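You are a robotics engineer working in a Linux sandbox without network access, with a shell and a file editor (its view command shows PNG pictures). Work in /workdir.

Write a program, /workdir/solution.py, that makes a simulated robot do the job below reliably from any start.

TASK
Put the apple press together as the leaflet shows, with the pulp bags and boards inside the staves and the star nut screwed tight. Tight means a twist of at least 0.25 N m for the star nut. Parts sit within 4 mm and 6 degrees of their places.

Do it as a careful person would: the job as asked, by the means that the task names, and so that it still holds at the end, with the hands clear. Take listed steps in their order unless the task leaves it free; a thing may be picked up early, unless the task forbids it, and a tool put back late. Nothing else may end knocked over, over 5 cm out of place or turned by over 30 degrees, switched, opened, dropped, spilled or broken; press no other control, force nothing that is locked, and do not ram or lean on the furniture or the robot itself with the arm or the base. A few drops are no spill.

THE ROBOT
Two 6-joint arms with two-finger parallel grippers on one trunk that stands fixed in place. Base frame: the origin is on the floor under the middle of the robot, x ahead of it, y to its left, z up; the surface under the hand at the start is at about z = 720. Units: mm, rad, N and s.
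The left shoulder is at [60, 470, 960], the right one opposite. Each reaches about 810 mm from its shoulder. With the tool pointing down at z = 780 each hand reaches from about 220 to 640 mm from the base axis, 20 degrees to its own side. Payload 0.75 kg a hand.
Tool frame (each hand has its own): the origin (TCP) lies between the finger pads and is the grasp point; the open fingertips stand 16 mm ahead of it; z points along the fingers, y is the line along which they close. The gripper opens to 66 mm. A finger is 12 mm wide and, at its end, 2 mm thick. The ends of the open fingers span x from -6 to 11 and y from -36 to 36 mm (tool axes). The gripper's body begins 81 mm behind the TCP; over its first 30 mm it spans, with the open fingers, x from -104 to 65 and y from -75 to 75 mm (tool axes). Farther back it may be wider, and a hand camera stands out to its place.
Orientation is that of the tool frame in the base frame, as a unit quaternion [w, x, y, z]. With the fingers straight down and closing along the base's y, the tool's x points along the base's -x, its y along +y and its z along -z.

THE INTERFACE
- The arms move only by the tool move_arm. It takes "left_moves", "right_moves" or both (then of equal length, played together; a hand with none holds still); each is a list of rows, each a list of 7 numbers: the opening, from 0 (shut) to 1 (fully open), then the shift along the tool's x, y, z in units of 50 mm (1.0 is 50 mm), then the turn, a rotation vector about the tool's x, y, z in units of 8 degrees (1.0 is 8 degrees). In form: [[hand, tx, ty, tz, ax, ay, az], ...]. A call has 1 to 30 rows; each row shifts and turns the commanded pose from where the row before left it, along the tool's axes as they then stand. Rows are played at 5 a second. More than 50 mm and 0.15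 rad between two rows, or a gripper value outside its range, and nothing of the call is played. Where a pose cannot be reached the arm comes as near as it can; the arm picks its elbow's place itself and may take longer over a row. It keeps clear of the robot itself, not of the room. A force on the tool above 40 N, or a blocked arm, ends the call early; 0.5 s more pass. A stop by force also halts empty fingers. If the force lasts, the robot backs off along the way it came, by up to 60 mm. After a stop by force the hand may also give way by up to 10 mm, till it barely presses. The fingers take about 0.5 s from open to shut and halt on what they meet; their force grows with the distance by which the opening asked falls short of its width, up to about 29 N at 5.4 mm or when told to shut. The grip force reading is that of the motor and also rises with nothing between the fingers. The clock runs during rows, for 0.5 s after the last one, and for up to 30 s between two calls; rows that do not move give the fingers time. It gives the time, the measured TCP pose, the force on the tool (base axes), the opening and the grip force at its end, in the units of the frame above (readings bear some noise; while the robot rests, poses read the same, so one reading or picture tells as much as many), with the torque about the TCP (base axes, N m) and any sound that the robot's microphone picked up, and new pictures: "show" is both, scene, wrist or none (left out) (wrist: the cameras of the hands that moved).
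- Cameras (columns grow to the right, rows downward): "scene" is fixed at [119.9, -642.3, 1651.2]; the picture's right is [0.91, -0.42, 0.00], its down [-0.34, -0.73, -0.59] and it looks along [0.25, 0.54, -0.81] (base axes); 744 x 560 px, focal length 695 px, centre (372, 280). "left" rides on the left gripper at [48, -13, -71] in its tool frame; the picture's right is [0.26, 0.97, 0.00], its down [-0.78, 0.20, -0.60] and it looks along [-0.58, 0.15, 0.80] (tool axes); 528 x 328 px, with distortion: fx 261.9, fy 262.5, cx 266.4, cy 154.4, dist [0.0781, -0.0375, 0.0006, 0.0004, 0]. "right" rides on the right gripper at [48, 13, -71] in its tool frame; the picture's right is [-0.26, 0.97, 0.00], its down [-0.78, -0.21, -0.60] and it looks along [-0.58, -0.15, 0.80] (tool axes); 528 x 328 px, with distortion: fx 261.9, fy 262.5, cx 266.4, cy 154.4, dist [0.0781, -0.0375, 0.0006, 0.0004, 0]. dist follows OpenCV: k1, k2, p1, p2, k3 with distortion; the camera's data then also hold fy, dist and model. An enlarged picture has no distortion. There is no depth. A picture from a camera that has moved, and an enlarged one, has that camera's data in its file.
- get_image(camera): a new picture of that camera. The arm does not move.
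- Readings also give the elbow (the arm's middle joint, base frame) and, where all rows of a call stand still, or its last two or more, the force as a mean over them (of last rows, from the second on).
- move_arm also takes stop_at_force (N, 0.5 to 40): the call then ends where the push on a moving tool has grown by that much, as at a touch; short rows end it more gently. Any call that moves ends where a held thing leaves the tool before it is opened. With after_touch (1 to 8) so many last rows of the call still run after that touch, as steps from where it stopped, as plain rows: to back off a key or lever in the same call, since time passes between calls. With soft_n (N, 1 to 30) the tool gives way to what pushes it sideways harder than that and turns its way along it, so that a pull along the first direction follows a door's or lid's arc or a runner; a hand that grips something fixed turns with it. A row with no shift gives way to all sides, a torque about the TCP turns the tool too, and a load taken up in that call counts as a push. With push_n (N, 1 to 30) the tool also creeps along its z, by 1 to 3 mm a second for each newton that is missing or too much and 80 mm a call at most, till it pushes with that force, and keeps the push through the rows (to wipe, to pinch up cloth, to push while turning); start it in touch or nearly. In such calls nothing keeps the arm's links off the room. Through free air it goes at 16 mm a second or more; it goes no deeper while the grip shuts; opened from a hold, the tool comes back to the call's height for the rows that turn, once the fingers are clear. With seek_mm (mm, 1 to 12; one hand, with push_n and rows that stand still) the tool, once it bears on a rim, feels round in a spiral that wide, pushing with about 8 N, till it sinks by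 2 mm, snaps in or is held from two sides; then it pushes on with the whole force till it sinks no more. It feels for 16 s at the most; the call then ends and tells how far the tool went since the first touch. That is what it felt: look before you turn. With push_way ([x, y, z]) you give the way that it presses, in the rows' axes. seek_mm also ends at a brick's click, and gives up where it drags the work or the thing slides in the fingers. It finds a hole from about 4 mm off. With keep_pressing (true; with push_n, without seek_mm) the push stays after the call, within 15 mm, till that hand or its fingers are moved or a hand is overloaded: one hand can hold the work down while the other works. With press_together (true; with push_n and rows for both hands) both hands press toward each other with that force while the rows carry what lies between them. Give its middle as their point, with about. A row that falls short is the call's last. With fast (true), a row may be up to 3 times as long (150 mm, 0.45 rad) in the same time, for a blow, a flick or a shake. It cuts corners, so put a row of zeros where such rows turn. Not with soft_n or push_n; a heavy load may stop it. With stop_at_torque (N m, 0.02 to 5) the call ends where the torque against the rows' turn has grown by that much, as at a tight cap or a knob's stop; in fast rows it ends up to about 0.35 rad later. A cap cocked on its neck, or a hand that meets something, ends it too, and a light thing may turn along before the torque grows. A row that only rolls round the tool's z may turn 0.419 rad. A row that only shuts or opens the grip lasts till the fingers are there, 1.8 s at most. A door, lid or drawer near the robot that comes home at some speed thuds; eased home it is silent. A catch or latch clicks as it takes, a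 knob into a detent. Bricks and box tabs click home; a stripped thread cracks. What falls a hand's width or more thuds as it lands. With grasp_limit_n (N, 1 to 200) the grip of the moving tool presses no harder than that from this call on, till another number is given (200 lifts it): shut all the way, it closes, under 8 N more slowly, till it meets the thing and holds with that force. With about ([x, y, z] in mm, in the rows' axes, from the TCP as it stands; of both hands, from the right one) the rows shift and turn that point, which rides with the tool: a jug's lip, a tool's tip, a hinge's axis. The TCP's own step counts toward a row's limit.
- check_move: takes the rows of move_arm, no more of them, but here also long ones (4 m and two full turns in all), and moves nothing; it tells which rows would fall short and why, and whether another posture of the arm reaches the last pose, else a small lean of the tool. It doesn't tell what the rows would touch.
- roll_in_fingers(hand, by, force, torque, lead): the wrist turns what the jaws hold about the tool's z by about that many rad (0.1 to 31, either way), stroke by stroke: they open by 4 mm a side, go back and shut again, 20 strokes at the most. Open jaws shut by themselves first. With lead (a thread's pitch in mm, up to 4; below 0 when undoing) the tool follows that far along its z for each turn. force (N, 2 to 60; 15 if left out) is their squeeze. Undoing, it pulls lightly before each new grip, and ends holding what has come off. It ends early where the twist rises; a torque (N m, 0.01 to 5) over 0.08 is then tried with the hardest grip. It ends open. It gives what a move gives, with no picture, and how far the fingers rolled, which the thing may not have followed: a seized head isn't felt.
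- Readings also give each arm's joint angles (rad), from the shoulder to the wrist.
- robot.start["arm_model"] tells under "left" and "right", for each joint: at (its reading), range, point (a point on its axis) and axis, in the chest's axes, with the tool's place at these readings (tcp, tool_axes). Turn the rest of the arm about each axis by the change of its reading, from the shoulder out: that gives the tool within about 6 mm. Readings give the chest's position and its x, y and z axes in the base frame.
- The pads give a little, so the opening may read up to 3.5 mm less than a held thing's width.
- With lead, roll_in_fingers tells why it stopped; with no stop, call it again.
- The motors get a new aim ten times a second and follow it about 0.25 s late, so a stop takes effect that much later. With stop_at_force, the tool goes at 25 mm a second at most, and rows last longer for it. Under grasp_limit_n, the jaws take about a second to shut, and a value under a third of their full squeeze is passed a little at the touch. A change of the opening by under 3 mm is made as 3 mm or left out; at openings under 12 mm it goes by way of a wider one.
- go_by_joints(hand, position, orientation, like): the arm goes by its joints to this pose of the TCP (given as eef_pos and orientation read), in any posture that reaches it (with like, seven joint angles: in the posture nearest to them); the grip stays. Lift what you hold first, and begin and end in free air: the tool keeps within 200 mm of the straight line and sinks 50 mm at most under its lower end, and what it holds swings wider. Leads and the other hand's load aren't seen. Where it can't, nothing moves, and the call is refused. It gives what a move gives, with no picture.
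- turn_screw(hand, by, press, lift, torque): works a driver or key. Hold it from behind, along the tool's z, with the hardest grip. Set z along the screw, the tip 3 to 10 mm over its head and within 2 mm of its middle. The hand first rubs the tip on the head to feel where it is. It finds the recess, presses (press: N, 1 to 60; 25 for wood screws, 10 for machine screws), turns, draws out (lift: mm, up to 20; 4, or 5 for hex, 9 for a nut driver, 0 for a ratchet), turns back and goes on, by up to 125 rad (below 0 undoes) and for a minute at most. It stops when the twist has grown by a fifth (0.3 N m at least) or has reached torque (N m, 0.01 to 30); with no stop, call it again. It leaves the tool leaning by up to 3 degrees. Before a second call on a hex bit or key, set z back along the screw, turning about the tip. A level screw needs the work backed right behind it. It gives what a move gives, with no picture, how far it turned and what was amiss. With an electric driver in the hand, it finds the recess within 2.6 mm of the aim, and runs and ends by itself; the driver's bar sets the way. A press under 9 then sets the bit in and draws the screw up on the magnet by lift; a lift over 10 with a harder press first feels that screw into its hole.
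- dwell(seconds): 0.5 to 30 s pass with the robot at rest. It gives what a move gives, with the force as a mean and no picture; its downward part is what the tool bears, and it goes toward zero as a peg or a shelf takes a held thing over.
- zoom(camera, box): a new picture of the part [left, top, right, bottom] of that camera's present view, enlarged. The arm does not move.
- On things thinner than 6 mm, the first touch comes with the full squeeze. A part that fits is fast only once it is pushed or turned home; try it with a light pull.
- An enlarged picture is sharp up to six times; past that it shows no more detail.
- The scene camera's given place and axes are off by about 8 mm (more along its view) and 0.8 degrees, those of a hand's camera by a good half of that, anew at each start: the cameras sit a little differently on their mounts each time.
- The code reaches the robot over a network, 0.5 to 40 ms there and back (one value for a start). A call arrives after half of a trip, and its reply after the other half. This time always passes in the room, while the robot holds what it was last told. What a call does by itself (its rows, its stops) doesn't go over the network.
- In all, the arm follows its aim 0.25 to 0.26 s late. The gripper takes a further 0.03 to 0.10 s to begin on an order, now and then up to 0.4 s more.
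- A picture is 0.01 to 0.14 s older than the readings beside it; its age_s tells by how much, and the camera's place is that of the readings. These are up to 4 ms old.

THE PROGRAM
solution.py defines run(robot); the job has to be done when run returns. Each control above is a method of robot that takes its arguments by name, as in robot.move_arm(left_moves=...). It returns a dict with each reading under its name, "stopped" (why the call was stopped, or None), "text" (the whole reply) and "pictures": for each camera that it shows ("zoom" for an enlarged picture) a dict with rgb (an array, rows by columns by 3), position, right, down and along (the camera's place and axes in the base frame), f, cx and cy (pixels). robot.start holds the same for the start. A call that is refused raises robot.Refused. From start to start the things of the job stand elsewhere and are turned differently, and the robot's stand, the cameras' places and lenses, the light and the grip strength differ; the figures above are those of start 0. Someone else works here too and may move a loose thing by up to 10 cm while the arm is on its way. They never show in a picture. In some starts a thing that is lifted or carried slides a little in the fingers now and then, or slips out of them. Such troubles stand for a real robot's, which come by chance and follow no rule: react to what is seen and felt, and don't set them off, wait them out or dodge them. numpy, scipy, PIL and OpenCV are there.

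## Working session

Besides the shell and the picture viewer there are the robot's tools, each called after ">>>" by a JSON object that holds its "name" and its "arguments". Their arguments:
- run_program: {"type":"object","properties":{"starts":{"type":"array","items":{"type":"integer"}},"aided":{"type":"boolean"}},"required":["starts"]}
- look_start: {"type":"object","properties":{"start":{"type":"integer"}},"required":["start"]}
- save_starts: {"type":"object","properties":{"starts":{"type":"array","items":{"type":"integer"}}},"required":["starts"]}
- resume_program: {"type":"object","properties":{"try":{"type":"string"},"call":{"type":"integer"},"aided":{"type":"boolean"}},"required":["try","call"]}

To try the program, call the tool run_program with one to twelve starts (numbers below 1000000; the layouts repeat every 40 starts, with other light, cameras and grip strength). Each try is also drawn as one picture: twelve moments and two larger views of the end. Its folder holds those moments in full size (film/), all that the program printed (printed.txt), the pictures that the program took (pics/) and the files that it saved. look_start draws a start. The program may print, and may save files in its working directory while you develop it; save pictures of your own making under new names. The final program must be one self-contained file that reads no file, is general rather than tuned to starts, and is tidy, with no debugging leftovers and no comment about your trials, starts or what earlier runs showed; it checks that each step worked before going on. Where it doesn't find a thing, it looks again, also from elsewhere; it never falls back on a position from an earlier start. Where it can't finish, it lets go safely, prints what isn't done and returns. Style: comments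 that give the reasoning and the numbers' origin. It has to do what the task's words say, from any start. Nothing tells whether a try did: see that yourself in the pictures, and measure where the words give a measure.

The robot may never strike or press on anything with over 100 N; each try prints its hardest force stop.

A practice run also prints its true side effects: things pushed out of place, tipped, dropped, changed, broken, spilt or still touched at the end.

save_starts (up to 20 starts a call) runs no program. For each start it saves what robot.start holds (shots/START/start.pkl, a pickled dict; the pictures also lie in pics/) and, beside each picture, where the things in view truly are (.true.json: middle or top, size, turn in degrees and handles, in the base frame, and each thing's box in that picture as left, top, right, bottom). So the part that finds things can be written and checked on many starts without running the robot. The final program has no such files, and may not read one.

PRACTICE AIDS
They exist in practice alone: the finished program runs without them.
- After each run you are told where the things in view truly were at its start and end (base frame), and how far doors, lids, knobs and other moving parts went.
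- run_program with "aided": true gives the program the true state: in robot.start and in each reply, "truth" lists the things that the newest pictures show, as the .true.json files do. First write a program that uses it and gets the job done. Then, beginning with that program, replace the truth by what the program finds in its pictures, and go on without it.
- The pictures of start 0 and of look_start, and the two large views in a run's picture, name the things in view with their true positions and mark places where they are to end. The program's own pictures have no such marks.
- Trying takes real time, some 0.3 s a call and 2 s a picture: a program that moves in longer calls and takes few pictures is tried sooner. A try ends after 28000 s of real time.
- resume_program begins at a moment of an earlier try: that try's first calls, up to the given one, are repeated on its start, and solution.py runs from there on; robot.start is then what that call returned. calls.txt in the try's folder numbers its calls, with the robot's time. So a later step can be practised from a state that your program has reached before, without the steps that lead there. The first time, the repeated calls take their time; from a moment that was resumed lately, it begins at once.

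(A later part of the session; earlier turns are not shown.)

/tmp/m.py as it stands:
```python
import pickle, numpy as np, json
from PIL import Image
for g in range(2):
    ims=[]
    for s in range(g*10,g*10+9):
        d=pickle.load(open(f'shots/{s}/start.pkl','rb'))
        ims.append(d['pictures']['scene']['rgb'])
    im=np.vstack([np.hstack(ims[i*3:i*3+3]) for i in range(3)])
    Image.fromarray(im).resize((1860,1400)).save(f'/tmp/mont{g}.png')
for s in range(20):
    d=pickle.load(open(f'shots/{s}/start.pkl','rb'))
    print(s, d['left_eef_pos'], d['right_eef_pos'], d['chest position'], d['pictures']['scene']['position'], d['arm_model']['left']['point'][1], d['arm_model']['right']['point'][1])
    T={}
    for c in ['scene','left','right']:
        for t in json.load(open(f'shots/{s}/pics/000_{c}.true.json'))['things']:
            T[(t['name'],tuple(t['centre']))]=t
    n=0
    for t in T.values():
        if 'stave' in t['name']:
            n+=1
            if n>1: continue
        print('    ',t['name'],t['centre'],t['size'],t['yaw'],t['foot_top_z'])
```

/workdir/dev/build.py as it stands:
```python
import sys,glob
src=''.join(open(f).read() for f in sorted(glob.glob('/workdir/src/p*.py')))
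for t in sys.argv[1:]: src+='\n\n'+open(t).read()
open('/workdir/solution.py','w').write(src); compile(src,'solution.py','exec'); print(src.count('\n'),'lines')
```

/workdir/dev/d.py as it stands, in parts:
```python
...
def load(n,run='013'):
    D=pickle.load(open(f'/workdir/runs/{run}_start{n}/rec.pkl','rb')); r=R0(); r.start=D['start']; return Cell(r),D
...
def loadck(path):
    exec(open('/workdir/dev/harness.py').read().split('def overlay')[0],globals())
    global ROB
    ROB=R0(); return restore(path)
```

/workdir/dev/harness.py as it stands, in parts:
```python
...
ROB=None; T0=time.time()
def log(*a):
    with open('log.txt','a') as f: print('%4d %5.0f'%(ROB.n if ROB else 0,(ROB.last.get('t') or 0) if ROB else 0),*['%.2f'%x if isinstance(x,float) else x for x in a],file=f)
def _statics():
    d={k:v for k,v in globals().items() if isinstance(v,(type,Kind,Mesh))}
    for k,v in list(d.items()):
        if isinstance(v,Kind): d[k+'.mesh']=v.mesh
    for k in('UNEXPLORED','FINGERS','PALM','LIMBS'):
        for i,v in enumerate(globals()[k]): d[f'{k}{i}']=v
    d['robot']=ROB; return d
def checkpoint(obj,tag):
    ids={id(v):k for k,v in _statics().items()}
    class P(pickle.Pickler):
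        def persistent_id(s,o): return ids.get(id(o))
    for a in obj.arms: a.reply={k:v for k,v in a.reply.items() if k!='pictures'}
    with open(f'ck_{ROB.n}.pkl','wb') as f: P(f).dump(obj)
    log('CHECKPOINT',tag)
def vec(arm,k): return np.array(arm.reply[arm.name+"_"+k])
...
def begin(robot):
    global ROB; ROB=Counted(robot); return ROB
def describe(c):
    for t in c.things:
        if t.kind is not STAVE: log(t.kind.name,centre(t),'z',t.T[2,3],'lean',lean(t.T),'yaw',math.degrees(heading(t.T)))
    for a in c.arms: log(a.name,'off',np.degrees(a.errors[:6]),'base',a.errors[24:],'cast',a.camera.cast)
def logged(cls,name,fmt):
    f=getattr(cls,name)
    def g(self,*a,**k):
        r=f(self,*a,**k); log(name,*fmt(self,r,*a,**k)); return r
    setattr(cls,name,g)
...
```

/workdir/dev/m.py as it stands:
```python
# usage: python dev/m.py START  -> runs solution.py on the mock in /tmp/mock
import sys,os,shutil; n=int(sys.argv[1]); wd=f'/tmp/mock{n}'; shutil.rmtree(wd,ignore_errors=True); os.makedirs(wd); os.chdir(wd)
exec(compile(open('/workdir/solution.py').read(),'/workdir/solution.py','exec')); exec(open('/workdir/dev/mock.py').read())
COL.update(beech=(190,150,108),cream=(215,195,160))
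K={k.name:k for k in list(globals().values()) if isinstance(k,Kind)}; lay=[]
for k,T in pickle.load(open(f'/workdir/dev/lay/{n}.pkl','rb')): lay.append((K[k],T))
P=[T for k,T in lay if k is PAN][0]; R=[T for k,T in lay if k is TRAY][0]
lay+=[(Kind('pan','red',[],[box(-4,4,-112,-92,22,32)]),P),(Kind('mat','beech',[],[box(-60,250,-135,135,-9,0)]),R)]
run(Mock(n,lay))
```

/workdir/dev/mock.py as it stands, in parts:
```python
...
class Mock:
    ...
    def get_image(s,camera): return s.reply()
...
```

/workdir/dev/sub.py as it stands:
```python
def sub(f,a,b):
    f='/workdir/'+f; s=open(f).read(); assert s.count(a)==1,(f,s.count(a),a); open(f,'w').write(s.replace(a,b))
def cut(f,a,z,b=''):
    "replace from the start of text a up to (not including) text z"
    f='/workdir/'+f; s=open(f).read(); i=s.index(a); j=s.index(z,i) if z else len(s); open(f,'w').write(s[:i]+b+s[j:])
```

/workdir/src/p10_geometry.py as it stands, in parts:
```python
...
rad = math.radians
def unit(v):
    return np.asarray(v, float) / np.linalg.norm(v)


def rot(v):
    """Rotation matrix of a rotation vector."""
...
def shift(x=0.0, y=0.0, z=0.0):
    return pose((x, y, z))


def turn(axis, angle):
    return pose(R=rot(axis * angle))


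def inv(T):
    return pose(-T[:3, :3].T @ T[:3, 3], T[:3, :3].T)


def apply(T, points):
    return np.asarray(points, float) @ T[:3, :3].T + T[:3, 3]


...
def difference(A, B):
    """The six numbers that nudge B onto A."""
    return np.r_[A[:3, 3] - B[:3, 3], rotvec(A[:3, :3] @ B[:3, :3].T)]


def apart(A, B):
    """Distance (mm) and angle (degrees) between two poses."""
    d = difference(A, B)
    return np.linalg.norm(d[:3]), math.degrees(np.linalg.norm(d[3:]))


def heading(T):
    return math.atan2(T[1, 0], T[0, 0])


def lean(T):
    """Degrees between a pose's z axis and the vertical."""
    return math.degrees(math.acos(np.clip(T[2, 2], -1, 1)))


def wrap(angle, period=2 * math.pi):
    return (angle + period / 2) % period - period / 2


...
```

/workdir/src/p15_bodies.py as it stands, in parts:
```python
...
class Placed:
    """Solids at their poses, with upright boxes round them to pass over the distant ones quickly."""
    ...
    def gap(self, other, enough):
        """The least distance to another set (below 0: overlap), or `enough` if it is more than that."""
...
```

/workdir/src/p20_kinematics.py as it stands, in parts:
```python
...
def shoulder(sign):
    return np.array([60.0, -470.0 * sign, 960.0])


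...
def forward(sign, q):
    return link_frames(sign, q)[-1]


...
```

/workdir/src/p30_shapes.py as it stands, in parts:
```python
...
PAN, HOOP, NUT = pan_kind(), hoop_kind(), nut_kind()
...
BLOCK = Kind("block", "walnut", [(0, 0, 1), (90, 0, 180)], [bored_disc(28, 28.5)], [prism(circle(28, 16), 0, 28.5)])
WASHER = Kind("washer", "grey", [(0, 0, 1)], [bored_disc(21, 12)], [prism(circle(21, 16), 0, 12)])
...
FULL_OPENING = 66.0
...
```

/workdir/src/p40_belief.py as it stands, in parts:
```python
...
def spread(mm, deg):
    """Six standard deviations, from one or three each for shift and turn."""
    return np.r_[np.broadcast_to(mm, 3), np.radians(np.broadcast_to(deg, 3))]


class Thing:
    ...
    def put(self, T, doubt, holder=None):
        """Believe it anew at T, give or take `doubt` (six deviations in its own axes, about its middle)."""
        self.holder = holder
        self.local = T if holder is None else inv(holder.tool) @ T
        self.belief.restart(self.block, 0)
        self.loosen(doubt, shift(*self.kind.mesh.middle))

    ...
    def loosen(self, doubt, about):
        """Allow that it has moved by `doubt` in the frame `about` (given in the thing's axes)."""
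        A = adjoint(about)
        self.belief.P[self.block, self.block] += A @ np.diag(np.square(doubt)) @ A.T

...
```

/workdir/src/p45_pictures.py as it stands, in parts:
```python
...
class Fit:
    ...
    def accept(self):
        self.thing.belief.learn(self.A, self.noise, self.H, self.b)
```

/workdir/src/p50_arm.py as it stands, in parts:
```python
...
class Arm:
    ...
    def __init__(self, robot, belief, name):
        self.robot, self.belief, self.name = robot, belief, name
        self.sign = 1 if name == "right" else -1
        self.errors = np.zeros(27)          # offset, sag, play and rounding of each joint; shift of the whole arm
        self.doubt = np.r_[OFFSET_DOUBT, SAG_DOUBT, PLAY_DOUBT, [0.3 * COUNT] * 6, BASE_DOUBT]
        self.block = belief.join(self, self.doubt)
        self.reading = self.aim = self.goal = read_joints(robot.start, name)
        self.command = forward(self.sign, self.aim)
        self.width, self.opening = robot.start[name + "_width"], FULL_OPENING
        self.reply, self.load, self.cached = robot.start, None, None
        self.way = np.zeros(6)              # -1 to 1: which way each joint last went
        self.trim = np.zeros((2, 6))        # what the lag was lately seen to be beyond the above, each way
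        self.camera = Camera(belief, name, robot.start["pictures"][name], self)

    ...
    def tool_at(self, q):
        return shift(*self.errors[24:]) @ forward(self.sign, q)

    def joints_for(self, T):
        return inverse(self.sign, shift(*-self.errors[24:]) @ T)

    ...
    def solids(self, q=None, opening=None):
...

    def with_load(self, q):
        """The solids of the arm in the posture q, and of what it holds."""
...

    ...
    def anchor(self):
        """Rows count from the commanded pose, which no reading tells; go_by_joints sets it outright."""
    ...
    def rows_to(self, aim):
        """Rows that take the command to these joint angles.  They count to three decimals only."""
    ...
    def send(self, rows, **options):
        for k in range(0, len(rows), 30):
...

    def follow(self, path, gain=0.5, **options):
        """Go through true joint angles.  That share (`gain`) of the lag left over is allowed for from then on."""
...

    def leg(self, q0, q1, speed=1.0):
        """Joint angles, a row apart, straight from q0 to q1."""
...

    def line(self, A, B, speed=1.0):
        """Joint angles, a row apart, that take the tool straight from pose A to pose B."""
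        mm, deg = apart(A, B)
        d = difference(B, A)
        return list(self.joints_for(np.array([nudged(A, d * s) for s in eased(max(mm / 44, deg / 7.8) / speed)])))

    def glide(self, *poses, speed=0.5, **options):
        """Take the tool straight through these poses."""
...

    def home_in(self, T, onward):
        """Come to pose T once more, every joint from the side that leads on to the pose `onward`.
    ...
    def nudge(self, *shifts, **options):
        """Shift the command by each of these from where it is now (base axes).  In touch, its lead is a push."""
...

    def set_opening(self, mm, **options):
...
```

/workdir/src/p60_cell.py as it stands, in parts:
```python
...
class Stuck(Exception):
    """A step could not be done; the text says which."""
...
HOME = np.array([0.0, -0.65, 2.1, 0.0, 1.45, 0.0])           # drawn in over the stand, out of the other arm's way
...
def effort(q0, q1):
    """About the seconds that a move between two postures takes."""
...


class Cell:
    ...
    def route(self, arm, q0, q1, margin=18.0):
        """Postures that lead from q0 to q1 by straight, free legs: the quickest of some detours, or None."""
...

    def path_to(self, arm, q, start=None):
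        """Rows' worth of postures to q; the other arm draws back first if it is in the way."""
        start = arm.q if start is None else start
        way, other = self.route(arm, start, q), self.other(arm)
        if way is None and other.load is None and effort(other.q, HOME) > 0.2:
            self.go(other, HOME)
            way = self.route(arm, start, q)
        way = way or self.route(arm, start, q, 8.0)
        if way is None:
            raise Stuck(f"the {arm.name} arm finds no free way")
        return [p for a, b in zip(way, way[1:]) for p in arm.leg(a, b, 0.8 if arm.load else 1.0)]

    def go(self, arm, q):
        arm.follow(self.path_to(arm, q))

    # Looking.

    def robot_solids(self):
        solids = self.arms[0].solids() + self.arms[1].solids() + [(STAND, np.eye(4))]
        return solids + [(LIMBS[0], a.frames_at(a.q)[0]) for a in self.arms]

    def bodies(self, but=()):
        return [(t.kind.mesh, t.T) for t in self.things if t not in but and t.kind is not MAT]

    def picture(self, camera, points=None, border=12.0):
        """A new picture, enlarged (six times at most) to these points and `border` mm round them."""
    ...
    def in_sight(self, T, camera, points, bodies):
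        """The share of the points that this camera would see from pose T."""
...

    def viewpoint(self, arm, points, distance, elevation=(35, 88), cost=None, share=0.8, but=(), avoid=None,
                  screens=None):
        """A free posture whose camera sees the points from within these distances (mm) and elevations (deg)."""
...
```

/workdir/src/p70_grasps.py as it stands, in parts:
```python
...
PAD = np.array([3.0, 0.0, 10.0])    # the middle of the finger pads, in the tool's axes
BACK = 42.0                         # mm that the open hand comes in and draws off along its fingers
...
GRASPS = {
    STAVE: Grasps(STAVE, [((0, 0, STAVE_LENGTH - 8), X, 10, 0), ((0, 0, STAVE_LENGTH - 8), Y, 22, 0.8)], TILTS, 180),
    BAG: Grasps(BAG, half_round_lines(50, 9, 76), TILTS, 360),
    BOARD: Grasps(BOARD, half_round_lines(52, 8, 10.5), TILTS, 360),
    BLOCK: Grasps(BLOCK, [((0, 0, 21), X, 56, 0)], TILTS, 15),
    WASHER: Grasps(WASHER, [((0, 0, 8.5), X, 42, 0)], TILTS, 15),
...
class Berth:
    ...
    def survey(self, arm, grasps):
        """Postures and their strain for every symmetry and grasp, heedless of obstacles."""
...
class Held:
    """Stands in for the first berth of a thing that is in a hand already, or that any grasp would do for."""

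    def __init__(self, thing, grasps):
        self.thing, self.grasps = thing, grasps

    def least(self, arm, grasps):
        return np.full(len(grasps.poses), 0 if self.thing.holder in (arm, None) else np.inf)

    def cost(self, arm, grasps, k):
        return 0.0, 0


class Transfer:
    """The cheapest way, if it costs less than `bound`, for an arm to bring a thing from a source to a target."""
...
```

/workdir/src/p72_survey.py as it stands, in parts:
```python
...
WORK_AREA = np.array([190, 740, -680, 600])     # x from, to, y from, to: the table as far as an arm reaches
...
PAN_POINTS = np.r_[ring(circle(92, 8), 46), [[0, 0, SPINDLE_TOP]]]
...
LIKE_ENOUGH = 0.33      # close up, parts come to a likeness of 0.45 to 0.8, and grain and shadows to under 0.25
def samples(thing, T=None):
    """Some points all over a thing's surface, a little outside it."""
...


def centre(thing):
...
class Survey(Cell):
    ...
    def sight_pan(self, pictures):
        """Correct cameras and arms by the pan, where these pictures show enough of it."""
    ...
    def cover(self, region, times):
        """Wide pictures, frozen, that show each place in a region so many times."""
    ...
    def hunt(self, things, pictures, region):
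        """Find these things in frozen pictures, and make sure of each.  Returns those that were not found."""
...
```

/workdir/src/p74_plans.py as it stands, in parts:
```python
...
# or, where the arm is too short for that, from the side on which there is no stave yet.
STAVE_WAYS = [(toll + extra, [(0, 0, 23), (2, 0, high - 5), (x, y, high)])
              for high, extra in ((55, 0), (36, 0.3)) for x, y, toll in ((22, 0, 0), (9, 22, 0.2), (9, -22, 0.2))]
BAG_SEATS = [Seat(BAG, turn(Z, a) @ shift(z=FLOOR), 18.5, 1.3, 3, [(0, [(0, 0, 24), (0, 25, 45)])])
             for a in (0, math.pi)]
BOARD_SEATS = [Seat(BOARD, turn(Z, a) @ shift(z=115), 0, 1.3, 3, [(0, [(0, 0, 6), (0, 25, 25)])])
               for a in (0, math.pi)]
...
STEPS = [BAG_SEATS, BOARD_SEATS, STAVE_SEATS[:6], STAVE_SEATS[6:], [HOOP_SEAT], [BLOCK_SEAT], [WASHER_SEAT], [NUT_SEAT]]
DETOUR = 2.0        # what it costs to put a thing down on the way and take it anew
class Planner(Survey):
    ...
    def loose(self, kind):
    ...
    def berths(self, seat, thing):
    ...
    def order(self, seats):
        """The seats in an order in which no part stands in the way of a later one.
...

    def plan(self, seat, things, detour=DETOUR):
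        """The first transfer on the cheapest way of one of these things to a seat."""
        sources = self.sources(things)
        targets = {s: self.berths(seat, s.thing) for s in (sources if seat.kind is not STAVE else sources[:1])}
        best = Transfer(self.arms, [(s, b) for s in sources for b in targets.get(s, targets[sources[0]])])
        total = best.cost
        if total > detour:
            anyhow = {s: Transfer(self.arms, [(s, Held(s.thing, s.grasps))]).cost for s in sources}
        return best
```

```bash
cd /workdir && cat > /tmp/e.py <<'EOF'
exec(open('/workdir/dev/sub.py').read())
cut('src/p74_plans.py','    def plan(self',None,'''    def plan(self, seat, things, detour=DETOUR):
        """The first transfer on the cheapest way of one of these things to a seat, directly or by a station."""
        sources, targets = self.sources(things), self.berths(seat, things[0])
        best = Transfer(self.arms, [(s, t) for s in sources for t in targets])
        if best.cost < detour + 0.5:
            return best
        total = best.cost
        source = min(sources, key=lambda s: Transfer(self.arms, [(s, Held(s.thing, s.grasps))]).cost)
        stations = self.stations(source.thing)
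        stations.sort(key=lambda s: s.toll + self.random.random()
                      + max(np.linalg.norm(s.T[:3, 3] - shoulder(a.sign)) for a in self.arms) / 300)
        for n, station in enumerate(stations):
            if n >= 150 and total < np.inf:
                break
            first = Transfer(self.arms, [(source, station)], total - detour)
            if first:
                second = Transfer(self.arms, [(station, t) for t in targets], total - detour - first.cost)
                if second:
                    best, total = first, first.cost + second.cost + detour
        if not best:
            raise Stuck(f"no way was found to bring a {seat.kind.name} to its place")
        return best
''')
sub('src/p70_grasps.py','''    """Stands in for the first berth of a thing that is in a hand already, or that any grasp would do for."""
''','''    """Stands in for a berth where the thing is in a hand already, or where any grasp will do."""
''')
EOF
python /tmp/e.py; cat > src/p75_hands.py <<'EOF'


# ---------------------------------------------------------------- handling

class Lost(Exception):
    """A thing is not where it was thought to be, on the table or in the hand."""

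    def __init__(self, thing):
        self.thing = thing


def misfit(thing, T):
    """How far (mm, degrees) a thing is from a pose, or from the nearest that its symmetry makes the same."""
    D = inv(T) @ thing.T
    period = GRASPS[thing.kind].period
    twist = 0 if thing.kind in (BLOCK, WASHER, NUT) else math.degrees(wrap(heading(D), period))
    return np.linalg.norm(centre(thing) - apply(T, thing.kind.mesh.middle)), math.hypot(lean(D), twist)


class Hands(Planner):
    """Taking things up and putting them down, under the eyes of all three cameras."""

    def __init__(self, robot):
        super().__init__(robot)
        self.sighted = {}       # each camera's pose when it was last corrected by the pan

    # Looking.

    def sees(self, camera, thing):
        return self.in_sight(camera.T, camera, samples(thing), self.bodies(but=[thing]) + self.robot_solids())

    def pictures_of(self, thing, cameras=None, border=14.0):
        """New pictures from those cameras that have a thing in sight, each first corrected by the pan if it can be."""
        pictures = []
        for camera in cameras or [self.scene] + [a.camera for a in self.arms]:
            if self.sees(camera, thing) > 0.2:
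                if camera not in self.sighted or apart(camera.T, self.sighted[camera])[0] > 10:
                    if (self.sees(camera, self.pan) > 0.2
                            and self.sight_pan([self.picture(camera, apply(self.pan.T, PAN_POINTS))])):
                        self.sighted[camera] = camera.T
                pictures.append(self.picture(camera, samples(thing), border))
        return pictures

    def look(self, thing, doubts, about=None, cameras=None):
        """Fit a thing anew, allowing that it has moved by each of `doubts` in turn.  Returns whether it was seen.

        A wider doubt wins only by a clearly better fit, as it gives more room to a false one.
        """
        pictures = self.pictures_of(thing, cameras)
        if not pictures:
            return False
        about = shift(*thing.kind.mesh.middle) if about is None else about
        before, best = self.belief.P.copy(), (LIKE_ENOUGH - 0.1, None, None)
        for doubt in doubts:
            thing.loosen(doubt, about)
            fit = self.fit(thing, pictures)
            if fit.likeness > best[0] + 0.05:
                best = fit.likeness, fit, self.belief.P
            self.belief.P = before.copy()
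            if fit.likeness > 0.5 and fit.surprise < 4.5:
                break
        if best[1]:
            self.belief.P = best[2]
            best[1].accept()
        return bool(best[1])

    def look_in_hand(self, arm):
        """See how a thing sits in the fingers now: it can slide along the pads and turn between them."""
        thing = arm.load
        doubts = [spread((1, 0.2, 1), (0.3, 1.5, 0.3)), spread((4, 0.5, 4), (1.5, 6, 1.5)), spread((8, 1, 8), (4, 18, 4))]
        if arm.width < arm.gripped - 5:
            raise Lost(thing)
        return self.look(thing, doubts, inv(thing.local) @ shift(*PAD))

    def watch(self, arm, points, postures, anew=False):
        """Have the other hand's camera on these points of this arm's load, well clear of all these postures.

        The load turns most easily about the line along which the fingers close, which shows best along that line.
        """
        other, closing = self.other(arm), arm.tool_at(postures[0])[:3, 1]
        avoid = Placed([s for q in postures for s in arm.with_load(q)])
        screens = arm.solids(postures[0])
        eye = other.camera.T
        if (not anew and np.linalg.norm(eye[:3, 3] - points.mean(0)) < 400 and abs(eye[:3, 2] @ closing) > 0.4
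                and Placed(other.solids()).gap(avoid, 40) >= 40
                and self.in_sight(eye, other.camera, points, self.bodies([arm.load]) + screens + other.solids()) > 0.7):
            return

        def cost(T, _):
            sameness = np.maximum(0, 1 - np.linalg.norm(T[:, :3, 3] - eye[:3, 3], axis=1) / 150)
            return -2.5 * np.abs(T[:, :3, 2] @ closing) + 5 * anew * sameness

        for share, far in ((0.85, 340), (0.6, 430), (0.35, 600)):
            q = self.viewpoint(other, points, (210, far), (10, 60), cost, share, [arm.load], avoid, screens)
            way = q is not None and self.route(other, other.q, q)
            if way:
                return other.follow(other.through(way))
        self.go(other, HOME)

    # Taking.

    def approach(self, arm, T):
        """Go to a tool pose, the other arm drawing back if it stands too near."""
        q, other = arm.joints_for(T), self.other(arm)
        if Placed(arm.with_load(q)).gap(Placed(other.solids()), 35) < 35:
            self.go(other, HOME)
        self.go(arm, q)

    def bring(self, arm, T, onward, point, within, tries):
        """Home in on the tool pose T till a point (tool axes) is so near its line towards the pose `onward`."""
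        way = unit(onward[:3, 3] - T[:3, 3])
        for k in range(tries + 1):
            miss = apply(arm.tool, point) - apply(T, point)
            if (np.linalg.norm(np.cross(miss, way)) < within and abs(miss @ way) < 2.5) or k == tries:
                break
            arm.home_in(T, onward)

    def take(self, transfer):
        arm, berth, thing = transfer.arm, transfer.source, transfer.source.thing
        opening = min(transfer.width + 2 * berth.room, FULL_OPENING)
        if abs(arm.opening - opening) > 3:
            arm.set_opening(opening)
        self.approach(arm, thing.T @ transfer.grasp @ shift(z=-BACK))
        planned = thing.T
        if not self.look(thing, [spread((1, 1, 0.3), (0.3, 0.3, 1)), spread((6, 6, 1), (1, 1, 8))]):
            raise Lost(thing)
        if (np.array(apart(thing.T, planned)) > (6, 8)).any():
            return False
        tool = thing.T @ transfer.grasp
        arm.glide(tool @ shift(z=-BACK + 1), tool)
        self.bring(arm, tool, tool @ shift(z=10), PAD, 1.5, 3)
        arm.set_opening(0)
        arm.send(arm.rows_to(arm.aim) * 2)
        # The pads give, so the opening reads up to 3.5 mm less than the thing's width.
        if not -5 < arm.width - transfer.width < 3:
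            self.let_go(arm, opening)
            raise Lost(thing)
        self.hold(arm, thing)
        arm.glide(*[w @ arm.tool for w in berth.way], speed=0.35)
        return True

    def hold(self, arm, thing):
        """The pads centre the thing and turn it square to them; along them it may be anywhere near."""
        arm.load, arm.gripped = thing, arm.width
        thing.put(thing.T, spread(0, 0), arm)
        thing.loosen(spread((2, 1.2, 2), (1.5, 3, 2)), inv(thing.local) @ shift(*PAD))

    # Putting down.

    def let_go(self, arm, opening):
        if arm.load:
            arm.load.put(arm.load.T, spread(1, 1))
        arm.load = None
        arm.set_opening(opening)
        arm.glide(arm.tool @ shift(z=-BACK), gain=0)

    def arrive(self, transfer):
        """Bring the held thing to just over the mouth of its berth.  Returns False if the plan no longer holds."""
        arm, berth, thing = transfer.arm, transfer.target, transfer.arm.load

        def tool(way):
            return way @ transfer.goal @ inv(thing.local)

        def steady():
            """Whether the thing is seen, and sits in the fingers much as the plan took it to."""
            if not self.look_in_hand(arm):
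                self.watch(arm, points, postures, anew=True)
                if not self.look_in_hand(arm):
                    raise Lost(thing)
            return (np.array(apart(inv(thing.local), transfer.grasp)) < (4, 4)).all()

        low, high = berth.way[0], berth.way[-1]
        postures = [arm.joints_for(tool(w)) for w in berth.way + [np.eye(4), shift(z=60) @ high]]
        points = np.r_[samples(thing, low @ transfer.goal), samples(thing, high @ transfer.goal)]
        self.watch(arm, points, postures)
        self.approach(arm, tool(high))
        if not steady():
            return False
        arm.glide(*[tool(w) for w in berth.way[::-1]], speed=0.35, gain=0.4)
        if not steady():
            arm.glide(*[w @ inv(low) @ arm.tool for w in berth.way[1:]], speed=0.35, gain=0)
            return False
        self.bring(arm, tool(low), tool(np.eye(4)), thing.local[:3, 3], berth.seat.within if berth.seat else 3, 5)
        return True

    def sink(self, arm, goal, height):
        """Push the held thing down, by its command, till it would be so high over the pose `goal`."""
        left = arm.load.T[2, 3] - goal[2, 3] - height
        if left > 0:
            arm.nudge(*[-Z * s for s in np.linspace(0, left, math.ceil(left / 3) + 1)[1:]])
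        return arm.load.T[2, 3] - goal[2, 3]

    def enter(self, arm, goal, mouth):
        """Get the held thing through the mouth of its seat.  Returns whether it went in.

        Where it catches, the soft arm presses it on the rim with some 7 N while a small circle finds the opening.
        """
        height = self.sink(arm, goal, max(mouth - 11, 0))
        for radius in (2.5, 3.5):
            if height > mouth - 5.5:
                arm.nudge(*[radius * (rot(Z * rad(a)) @ X) for a in range(0, 361, 45)], np.zeros(3))
                height = arm.load.T[2, 3] - goal[2, 3]
        return height <= mouth - 5.5

    def deliver(self, transfer):
        """Put the held thing down at its berth.  Returns False if it has to be planned or tried again."""
        arm, berth, thing, goal = transfer.arm, transfer.target, transfer.arm.load, transfer.goal
        if not self.arrive(transfer):
            return False
        mouth = berth.seat.mouth if berth.seat else 0
        if not mouth or self.enter(arm, goal, mouth):
            for _ in range(3):
                if self.sink(arm, goal, -2.5 if mouth else -1.2) < 0.8:
                    break
            if self.look_in_hand(arm) and (np.array(misfit(thing, goal)) < (4, 5)).all():
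                self.let_go(arm, arm.gripped + 1 + 2 * berth.room)
                return True
        rise = shift(z=goal[2, 3] - thing.T[2, 3])
        arm.glide(*[w @ rise @ arm.tool for w in berth.way], speed=0.3, gain=0)
        return False
EOF
cat > src/p90_job.py <<'EOF'


# --------------------------------------------------------------------- job

class Job(Hands):
    """The leaflet's steps, each part checked in its place before the next."""

    def held(self):
        return [arm.load for arm in self.arms if arm.load]

    def find_again(self, thing):
        """Look for a thing that was moved or has fallen: near where it was, then all over the table."""
        x, y, _ = centre(thing)
        if thing.holder:
            thing.holder.load = None
        thing.put(thing.T, spread(1, 1))
        thing.seat = None
        self.things.remove(thing)
        near = np.clip([x - 140, x + 140, y - 140, y + 140], WORK_AREA[[0, 0, 2, 2]], WORK_AREA[[1, 1, 3, 3]])
        for region in (near, WORK_AREA):
            if not self.hunt([thing], self.cover(region, 3), region):
                return
        raise Stuck(f"a {thing.kind.name} was lost")

    def move_once(self, seat, things, detour):
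        """One transfer towards a seat.  Returns the thing if it was put down, else None."""
        transfer = self.plan(seat, self.held() or things, detour)
        thing = transfer.source.thing
        if not (thing.holder or self.take(transfer)) or not self.deliver(transfer):
            return None
        if not self.look(thing, [spread(0.5, 0.5), spread(4, 4), spread(8, 12)]):
            raise Lost(thing)
        if transfer.target.seat and (np.array(misfit(thing, transfer.goal)) < (3.2, 5)).all():
            thing.seat = seat
        return thing

    def fill(self, seat):
        things, detour = self.loose(seat.kind), DETOUR
        for _ in range(12):
            try:
                thing = self.move_once(seat, things, detour)
            except Lost as lost:
                self.find_again(lost.thing)
                continue
            if thing and thing.seat:
                return
            if thing:
                things, detour = [thing], 3 * detour
        raise Stuck(f"a {seat.kind.name} would not go into its place")

    def work(self):
        for step in STEPS:
            for seat in self.order([s for s in step if all(t.seat is not s for t in self.things)]):
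                self.fill(seat)
EOF
cat > /tmp/e.py <<'EOF'
exec(open('/workdir/dev/sub.py').read())
sub('src/p50_arm.py','    def line(self','''    def through(self, postures):
        return [q for a, b in zip(postures, postures[1:]) for q in self.leg(a, b, 0.8 if self.load else 1.0)]

    def line(self''')
sub('src/p50_arm.py',"        self.reply, self.load, self.cached = robot.start, None, None\n","        self.reply, self.cached = robot.start, None\n        self.load, self.gripped = None, 0.0     # what it holds, and the opening read on taking that\n")
cut('src/p60_cell.py','    def path_to(self','    # Looking.','''    def go(self, arm, q):
        """Go to a posture; the other arm draws back first if it is in the way."""
        way, other = self.route(arm, arm.q, q), self.other(arm)
        if way is None and other.load is None and effort(other.q, HOME) > 0.2:
            other.follow(other.through(self.route(other, other.q, HOME) or []))
            way = self.route(arm, arm.q, q)
        way = way or self.route(arm, arm.q, q, 8.0)
        if way is None:
            raise Stuck(f"the {arm.name} arm finds no free way")
        arm.follow(arm.through(way))

''')
# harness: seats are statics too; logging of the job's steps
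sub('dev/harness.py',"    d['robot']=ROB","    for i,v in enumerate([s for st in STEPS for s in st]): d[f'SEAT{i}']=v\n    d['robot']=ROB")
EOF
python /tmp/e.py; cat > dev/h_job.py <<'EOF'
# ---- dev: logging of the job's steps
def _seatname(s): return '%s%d'%(s.kind.name,round(math.degrees(heading(s.local))/30)%12) if s else 'station'
def rel(th,goal):
    d=difference(th.T,goal); R=goal[:3,:3]; return 'off',R.T@d[:3],np.degrees(R.T@d[3:])
logged(Planner,'order',lambda s,r,seats:[_seatname(x) for x in r])
logged(Planner,'plan',lambda s,r,seat,things,*a:(_seatname(seat),r.arm.name,'held' if r.source.thing.holder else centre(r.source.thing),'->',_seatname(r.target.seat),r.goal[:3,3],'cost',r.cost,'tilt %.0f'%(180-lean(r.grasp)),'w',float(r.width),'way',r.target.way[-1][:3,3]))
logged(Hands,'take',lambda s,r,t:(r,'width',float(t.arm.width),'of',float(t.width)))
logged(Hands,'arrive',lambda s,r,t:(r,*rel(t.arm.load,t.goal),'grasp off %.1f mm %.1f deg'%apart(inv(t.arm.load.local),t.grasp)))
logged(Hands,'enter',lambda s,r,arm,goal,m:(r,*rel(arm.load,goal),'F',vec(arm,'wrist_force')))
logged(Hands,'deliver',lambda s,r,t:(r,*rel(t.source.thing,t.goal)))
logged(Hands,'bring',lambda s,r,arm,T,on,pt,*a:('miss',apply(arm.tool,pt)-apply(T,pt)))
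def truth_of(c,th):
    r=ROB.get_image(camera='scene'); tr=r.get('truth') or []; key=dict(bag='bag',board='board',stave='stave').get(th.kind.name,th.kind.name)
    T=[t for t in tr if key in t['name']]; pn=[t for t in tr if 'pan' in t['name']]
    if not T or not pn: return None
    P=shift(*pn[0]['centre'][:2],720)@turn(Z,rad(pn[0]['yaw']))@shift(0,11); near=apply(inv(c.pan.T),centre(th)); t=min(T,key=lambda t:np.linalg.norm(apply(inv(P),t['centre'])-near))
    return apply(inv(P),t['centre'])-near,t['yaw']-pn[0]['yaw'],t['tilt']
_fill=Job.fill
def _logfill(s,seat):
    _fill(s,seat); th=[t for t in s.things if t.seat is seat][0]
    log('FILLED',_seatname(seat),'misfit %.1f mm %.1f deg'%misfit(th,s.pan.T@seat.local),*(['truth-belief',truth_of(s,th)] if ROB.truth else [])); checkpoint(s,_seatname(seat))
Job.fill=_logfill
_fa=Job.find_again
def _logfa(s,th): log('LOST',th.kind.name,centre(th),'held' if th.holder else ''); _fa(s,th); log('FOUND',th.kind.name,centre(th),'lean',lean(th.T))
Job.find_again=_logfa
def adopt(c):
    "an old checkpoint becomes a Job"
    c.__class__=Job
    for k,v in dict(shunned=[],sighted={}).items(): c.__dict__.setdefault(k,v)
    for t in c.things+[c.probe]: t.__dict__.setdefault('seat',None)
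    for a in c.arms: a.__dict__.setdefault('gripped',0.); a.__dict__.setdefault('command',forward(a.sign,a.aim))
    return c
EOF
cat > dev/t_job.py <<'EOF'
def run(robot):
    r=begin(robot); c=Job(r)
    try:
        for a in c.arms: a.anchor()
        c.survey(); describe(c); checkpoint(c,'surveyed'); c.work()
    except Exception: log(traceback.format_exc()); print('FAILED',traceback.format_exc().splitlines()[-1])
    print('calls',r.n,'real',round(time.time()-T0),'cpu',round(time.process_time()),'seated',sum(t.seat is not None for t in c.things))
EOF
python dev/build.py dev/harness.py dev/h_job.py dev/t_job.py && (time timeout 560 python dev/m.py 0); grep -v "  fit" /tmp/mock0/log.txt | sed -n '14,70p' | cut -c1-200
```

```text
2318 lines
FAILED Stuck: a bag would not go into its place
calls 239 real 46 cpu 63 seated 0
  98   123 rack's board [362.94 231.85 734.43] z 729.43 lean 0.01 yaw 2.23
  98   123 work board [ 428.54 -310.16  724.56] z 720.06 lean 0.01 yaw 0.03
  98   123 hoop [513.01 312.57 751.19] z 728.69 lean 0.09 yaw 115.05
  98   123 bag [ 327.38 -242.42  771.81] z 730.07 lean 1.46 yaw -89.84
  98   123 bag [ 306.26 -377.1   776.37] z 733.77 lean 0.33 yaw -24.11
  98   123 block [ 415.97 -193.    742.97] z 728.72 lean 0.15 yaw 0.13
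  98   123 nut [ 445.3  -433.15  742.97] z 728.97 lean 0.11 yaw 54.12
  98   123 washer [ 297.17 -149.16  725.77] z 719.77 lean 0.10 yaw 0.05
  98   123 board [ 601.72 -385.45  737.45] z 729.51 lean 0.14 yaw 11.81
  98   123 board [ 523.06 -241.07  737.55] z 729.55 lean 0.14 yaw -89.73
  98   123 left off [-0.14 -0.09  0.51  0.25 -0.82  0.57] base [-1.3   0.21  0.83] cast [-0.06  0.06]
  98   123 right off [-1.72 -0.24 -0.76 -1.52 -0.86 -0.46] base [2.24 0.74 0.55] cast [-0.06  0.06]
  98   123 CHECKPOINT surveyed
  98   123 order bag0 bag6
  98   123 plan bag0 right [ 306.26 -377.1   776.37] -> bag0 [453.52 -37.48 749.76] cost 1.13 tilt 16 w 37.65 way [24.99  0.13 45.  ]
 104   129 bring miss [0.09 0.34 0.44]
 107   132 take True width 34.25 of 37.65
 113   141 arrive False off [-8.38 29.29 44.02] [0.31 0.07 0.31] grasp off 8.5 mm 0.4 deg
 113   141 deliver False off [-8.38 29.29 44.02] [0.31 0.07 0.31]
 113   141 plan bag0 right held -> bag0 [453.3  -37.27 749.76] cost 0.04 tilt 16 w 35.25 way [24.99  0.08 45.  ]
 119   143 bring miss [ 0.76 -0.63 -0.52]
 119   143 arrive True off [ 0.63  0.76 23.48] [ 0.1  -0.14 -0.01] grasp off 2.6 mm 0.3 deg
 122   150 enter False off [-1.66  1.87 17.76] [0.78 0.58 0.23] F [0 0 0]
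 123   152 deliver False off [-1.51 26.25 44.64] [0.73 0.5  0.29]
 123   152 plan bag0 right held -> bag0 [453.08 -37.44 749.81] cost 0.04 tilt 16 w 35.25 way [24.99  0.07 45.01]
 129   154 bring miss [ 0.24 -0.24  0.17]
 129   154 arrive True off [ 0.24  0.24 24.17] [ 0.   -0.11 -0.03] grasp off 0.6 mm 0.1 deg
 132   161 enter False off [-2.51  2.13 18.87] [0.84 0.7  0.27] F [0 0 0]
 133   163 deliver False off [-2.39 26.55 44.46] [0.8  0.61 0.36]
 133   163 plan bag0 right held -> bag0 [452.95 -37.52 749.83] cost 0.04 tilt 16 w 35.25 way [24.99  0.07 45.01]
 139   165 bring miss [ 0.79 -0.22  0.29]
 139   165 arrive True off [ 0.22  0.79 24.29] [ 0.03 -0.07 -0.03] grasp off 0.9 mm 0.1 deg
 142   172 enter False off [-2.34  2.81 18.62] [0.88 0.73 0.23] F [0 0 0]
 143   174 deliver False off [-2.56 27.66 45.19] [0.93 0.71 0.31]
 143   174 plan bag0 right held -> bag0 [452.88 -37.54 749.84] cost 0.04 tilt 16 w 35.25 way [24.99  0.07 45.01]
 151   176 bring miss [0.11 0.18 0.43]
 151   176 arrive True off [-0.18  0.11 24.43] [ 0.2  -0.03 -0.01] grasp off 1.9 mm 0.6 deg
 154   183 enter False off [-2.29  2.08 18.39] [1.02 0.72 0.32] F [0 0 0]
 155   185 deliver False off [-2.49 27.06 44.9 ] [1.07 0.71 0.38]
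 155   185 plan bag0 right held -> bag0 [453.16 -37.63 749.79] cost 0.04 tilt 16 w 35.25 way [24.99  0.05 45.01]
 163   187 bring miss [ 0.28 -0.12  0.28]
 163   187 arrive True off [ 0.12  0.28 24.28] [ 0.19 -0.14  0.03] grasp off 0.2 mm 0.0 deg
 166   194 enter False off [-2.26  2.12 18.38] [0.99 0.62 0.3 ] F [0 0 0]
 167   196 deliver False off [-2.23 26.87 44.46] [0.98 0.55 0.36]
 167   196 plan bag0 right held -> bag0 [453.25 -37.64 749.78] cost 0.04 tilt 16 w 35.25 way [24.99  0.05 45.01]
 175   198 bring miss [0.18 0.02 0.42]
 175   198 arrive True off [-0.02  0.18 24.42] [ 0.11 -0.06  0.05] grasp off 0.2 mm 0.0 deg
 178   205 enter False off [-2.39  2.51 18.51] [0.97 0.73 0.28] F [0 0 0]
 179   207 deliver False off [-2.52 27.54 44.63] [1.02 0.71 0.34]
 179   207 plan bag0 right held -> bag0 [453.33 -37.67 749.78] cost 0.04 tilt 16 w 35.25 way [24.99  0.05 45.01]
 187   209 bring miss [ 0.78 -0.21  0.34]
 187   209 arrive True off [ 0.21  0.77 24.34] [ 0.26 -0.16  0.06] grasp off 0.1 mm 0.1 deg
 190   216 enter False off [-1.81  2.21 18.05] [1.02 0.56 0.41] F [0 0 0]
 191   218 deliver False off [-1.78 27.02 44.2 ] [1.01 0.5  0.47]
 191   218 plan bag0 right held -> bag0 [453.36 -37.65 749.78] cost 0.04 tilt 16 w 35.25 way [24.99  0.05 45.  ]
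 199   220 bring miss [ 0.48 -0.07  0.31]
 199   220 arrive True off [ 0.07  0.48 24.31] [ 0.18 -0.09  0.03] grasp off 0.1 mm 0.1 deg
real	0m47.592s
user	1m2.579s
sys	0m0.772s
```

```bash
cd /workdir && cat > /tmp/e.py <<'EOF'
exec(open('/workdir/dev/sub.py').read())
sub('src/p74_plans.py','[(0, 0, 24), (0, 25, 45)]','[(0, 0, 24), (0, 0, 42), (0, 25, 45)]')
sub('src/p74_plans.py','[(0, 0, 6), (0, 25, 25)]','[(0, 0, 6), (0, 0, 24), (0, 25, 27)]')
sub('src/p74_plans.py','(2, 0, high - 5), (x, y, high)','(2, 0, high - 2), (x, y, high)')
EOF
python /tmp/e.py; python dev/build.py dev/harness.py dev/h_job.py dev/t_job.py && (time timeout 560 python dev/m.py 0); grep -E "order|plan|False|LOST|FOUND|Error|Stuck" /tmp/mock0/log.txt | cut -c1-170 | head -60; tail -5 /tmp/mock0/log.txt
```

```text
2318 lines
FAILED Stuck: a nut would not go into its place
calls 936 real 133 cpu 177 seated 19
  98   123 order bag0 bag6
  98   123 plan bag0 right [ 306.26 -377.1   776.37] -> bag0 [453.52 -37.48 749.76] cost 1.13 tilt 16 w 37.65 way [24.99  0.13 45.  ]
 113   141 arrive False off [-8.38 29.29 44.02] [0.31 0.07 0.31] grasp off 8.5 mm 0.4 deg
 113   141 deliver False off [-8.38 29.29 44.02] [0.31 0.07 0.31]
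 113   141 plan bag0 right held -> bag0 [453.3  -37.27 749.76] cost 0.04 tilt 16 w 35.25 way [24.99  0.08 45.  ]
 129   149 plan bag0 right [482.14 -39.41 789.43] -> bag0 [453.5  -36.91 749.8 ] cost 1.23 tilt 16 w 37.65 way [24.99  0.07 45.01]
 155   165 plan bag6 right [ 327.95 -241.84  771.84] -> bag6 [453.66 -36.97 749.79] cost 1.19 tilt 16 w 37.65 way [-25.01  -0.08  44.99]
 183   193 order board0 board6
 183   193 plan board0 right [ 523.46 -240.13  737.56] -> board0 [453.66 -36.93 834.66] cost 1.35 tilt 16 w 40.79 way [24.99  0.07 27.01]
 205   210 plan board6 right [ 601.96 -384.17  737.53] -> board6 [453.66 -36.95 834.65] cost 1.70 tilt 24 w 42.35 way [-25.01  -0.09  26.99]
 227   231 order stave3 stave4 stave5 stave2 stave1 stave0
 227   231 plan stave3 right [336.25 120.72 789.42] -> stave3 [514.69 -36.74 749.71] cost 0.55 tilt 32 w 10.00 way [21.98  0.07 55.01]
 252   260 plan stave4 left [389.65 342.96 789.44] -> stave4 [506.31  -5.88 749.64] cost 0.43 tilt 32 w 10.00 way [18.99 11.08 55.01]
 283   291 plan stave5 left [327.7  340.56 789.45] -> stave5 [483.74  16.51 749.6 ] cost 0.25 tilt 16 w 10.00 way [10.89 19.1  55.  ]
 312   319 plan stave2 right [334.54 164.69 789.43] -> stave2 [506.49 -66.7  749.56] cost 0.72 tilt 40 w 10.00 way [ 19.11 -10.89  55.  ]
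 338   357 plan stave1 right [398.2  123.13 789.41] -> stave1 [484.28 -89.07 749.53] cost 1.00 tilt 32 w 10.00 way [ 11.1  -18.98  55.  ]
 367   393 plan stave0 right [396.49 167.1  789.42] -> stave0 [453.83 -97.44 749.43] cost 1.19 tilt 56 w 10.00 way [  0.12 -22.    55.  ]
 392   430 order stave7 stave6 stave8 stave11 stave10 stave9
 392   430 plan stave7 left [391.36 299.   789.43] -> stave7 [422.73  16.3  749.4 ] cost 0.47 tilt 16 w 10.00 way [-11.1   18.99  55.  ]
 425   460 plan stave6 left [329.41 296.59 789.44] -> stave6 [453.19  24.59 749.43] cost 0.12 tilt 16 w 10.00 way [-0.13 22.   55.  ]
 458   495 plan stave8 left [393.07 255.03 789.43] -> stave8 [400.55  -6.24 749.43] cost 0.24 tilt 16 w 10.00 way [-19.12  10.9   55.  ]
 484   532 plan stave11 left [331.12 252.62 789.44] -> stave11 [423.35 -89.47 749.46] cost 0.84 tilt 40 w 10.00 way [-10.9  -19.11  55.  ]
 516   564 plan stave10 left [394.78 211.06 789.42] -> stave10 [400.89 -67.17 749.47] cost 0.41 tilt 24 w 10.00 way [-19.   -11.11  55.  ]
 546   589 plan stave9 left [332.83 208.65 789.43] -> stave9 [392.59 -36.64 749.5 ] cost 0.24 tilt 16 w 10.00 way [-22.    -0.12  55.  ]
 573   612 order hoop0
 573   612 plan hoop0 left [512.54 313.37 750.85] -> hoop0 [453.6  -36.29 852.51] cost 0.13 tilt 16 w 7.00 way [-0.  0. 68.]
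 605   641 order block0
 605   641 plan block0 right [ 416.31 -191.08  743.04] -> block0 [453.61 -36.21 850.5 ] cost 0.14 tilt 16 w 56.00 way [-0.01  0.01 81.  ]
 628   665 order washer0
 628   665 plan washer0 right [ 297.37 -147.34  725.7 ] -> washer0 [453.62 -36.2  879.05] cost 1.01 tilt 8 w 42.00 way [-0.   0.  52.5]
 652   685 order nut0
 652   685 plan nut0 right [ 446.1  -431.45  743.04] -> nut0 [453.63 -36.2  891.06] cost 0.08 tilt 16 w 43.00 way [-0.01  0.01 40.5 ]
 661   695 LOST nut [ 446.12 -430.26  742.74] 
 679   713 FOUND nut [ 446.26 -429.96  742.9 ] lean 0.07
 679   713 plan nut0 right [ 446.26 -429.96  742.9 ] -> nut0 [453.61 -36.2  891.09] cost 0.08 tilt 16 w 43.00 way [-0.01  0.01 40.5 ]
 688   726 LOST nut [ 446.59 -429.68  742.69] 
 702   740 FOUND nut [ 446.71 -430.22  742.88] lean 0.04
 702   740 plan nut0 right [ 446.71 -430.22  742.88] -> nut0 [453.61 -36.2  891.11] cost 0.08 tilt 16 w 43.00 way [-0.01  0.01 40.5 ]
 711   753 LOST nut [ 446.49 -430.13  742.64] 
 725   766 FOUND nut [ 446.46 -430.49  743.  ] lean 0.08
 725   766 plan nut0 right [ 446.46 -430.49  743.  ] -> nut0 [453.6  -36.2  891.12] cost 0.08 tilt 16 w 43.00 way [-0.01  0.01 40.5 ]
 733   775 LOST nut [ 446.17 -430.24  742.5 ] 
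 749   791 FOUND nut [ 446.02 -430.55  742.91] lean 0.06
 749   791 plan nut0 right [ 446.02 -430.55  742.91] -> nut0 [453.6  -36.2  891.15] cost 0.08 tilt 16 w 43.00 way [-0.01  0.01 40.5 ]
 757   798 LOST nut [ 446.03 -430.52  742.71] 
 775   815 FOUND nut [ 445.43 -430.47  742.95] lean 0.08
 775   815 plan nut0 right [ 445.43 -430.47  742.95] -> nut0 [453.6  -36.19 891.16] cost 0.08 tilt 16 w 43.00 way [-0.01  0.02 40.5 ]
 783   825 LOST nut [ 445.81 -430.67  742.83] 
 801   843 FOUND nut [ 445.42 -430.05  742.98] lean 0.05
 801   843 plan nut0 right [ 445.42 -430.05  742.98] -> nut0 [453.59 -36.2  891.16] cost 0.08 tilt 16 w 43.00 way [-0.01  0.02 40.5 ]
 809   854 LOST nut [ 445.91 -430.53  742.6 ] 
 823   867 FOUND nut [ 445.72 -430.85  742.95] lean 0.12
 823   867 plan nut0 right [ 445.72 -430.85  742.95] -> nut0 [453.59 -36.19 891.18] cost 0.08 tilt 16 w 43.00 way [-0.01  0.02 40.5 ]
 831   875 LOST nut [ 445.84 -430.64  742.72] 
 845   889 FOUND nut [ 445.64 -430.61  742.93] lean 0.10
 845   889 plan nut0 right [ 445.64 -430.61  742.93] -> nut0 [453.59 -36.19 891.19] cost 0.08 tilt 16 w 43.00 way [-0.01  0.02 40.5 ]
 853   901 LOST nut [ 446.   -430.08  742.74] 
 867   915 FOUND nut [ 445.9  -430.45  742.93] lean 0.05
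 867   915 plan nut0 right [ 445.9  -430.45  742.93] -> nut0 [453.59 -36.19 891.19] cost 0.08 tilt 16 w 43.00 way [-0.01  0.02 40.5 ]
 874   922 LOST nut [ 446.01 -429.6   742.72] 
    ~~~~~^^^^^^^^
  File "/workdir/solution.py", line 2199, in fill
    raise Stuck(f"a {seat.kind.name} would not go into its place")
Stuck: a nut would not go into its place

real	2m13.961s
user	2m55.716s
sys	0m0.977s
```

```bash
cd /workdir && sed -i 's/c.survey(); describe(c); checkpoint(c,.surveyed.); c.work()/c.survey(); describe(c); checkpoint(c,"surveyed"); _all=STEPS[:]\n        for step in STEPS[:-1]:\n            for seat in c.order(step): c.fill(seat)/' dev/t_job.py && python dev/build.py dev/harness.py dev/h_job.py dev/t_job.py
```

```text
2320 lines
```

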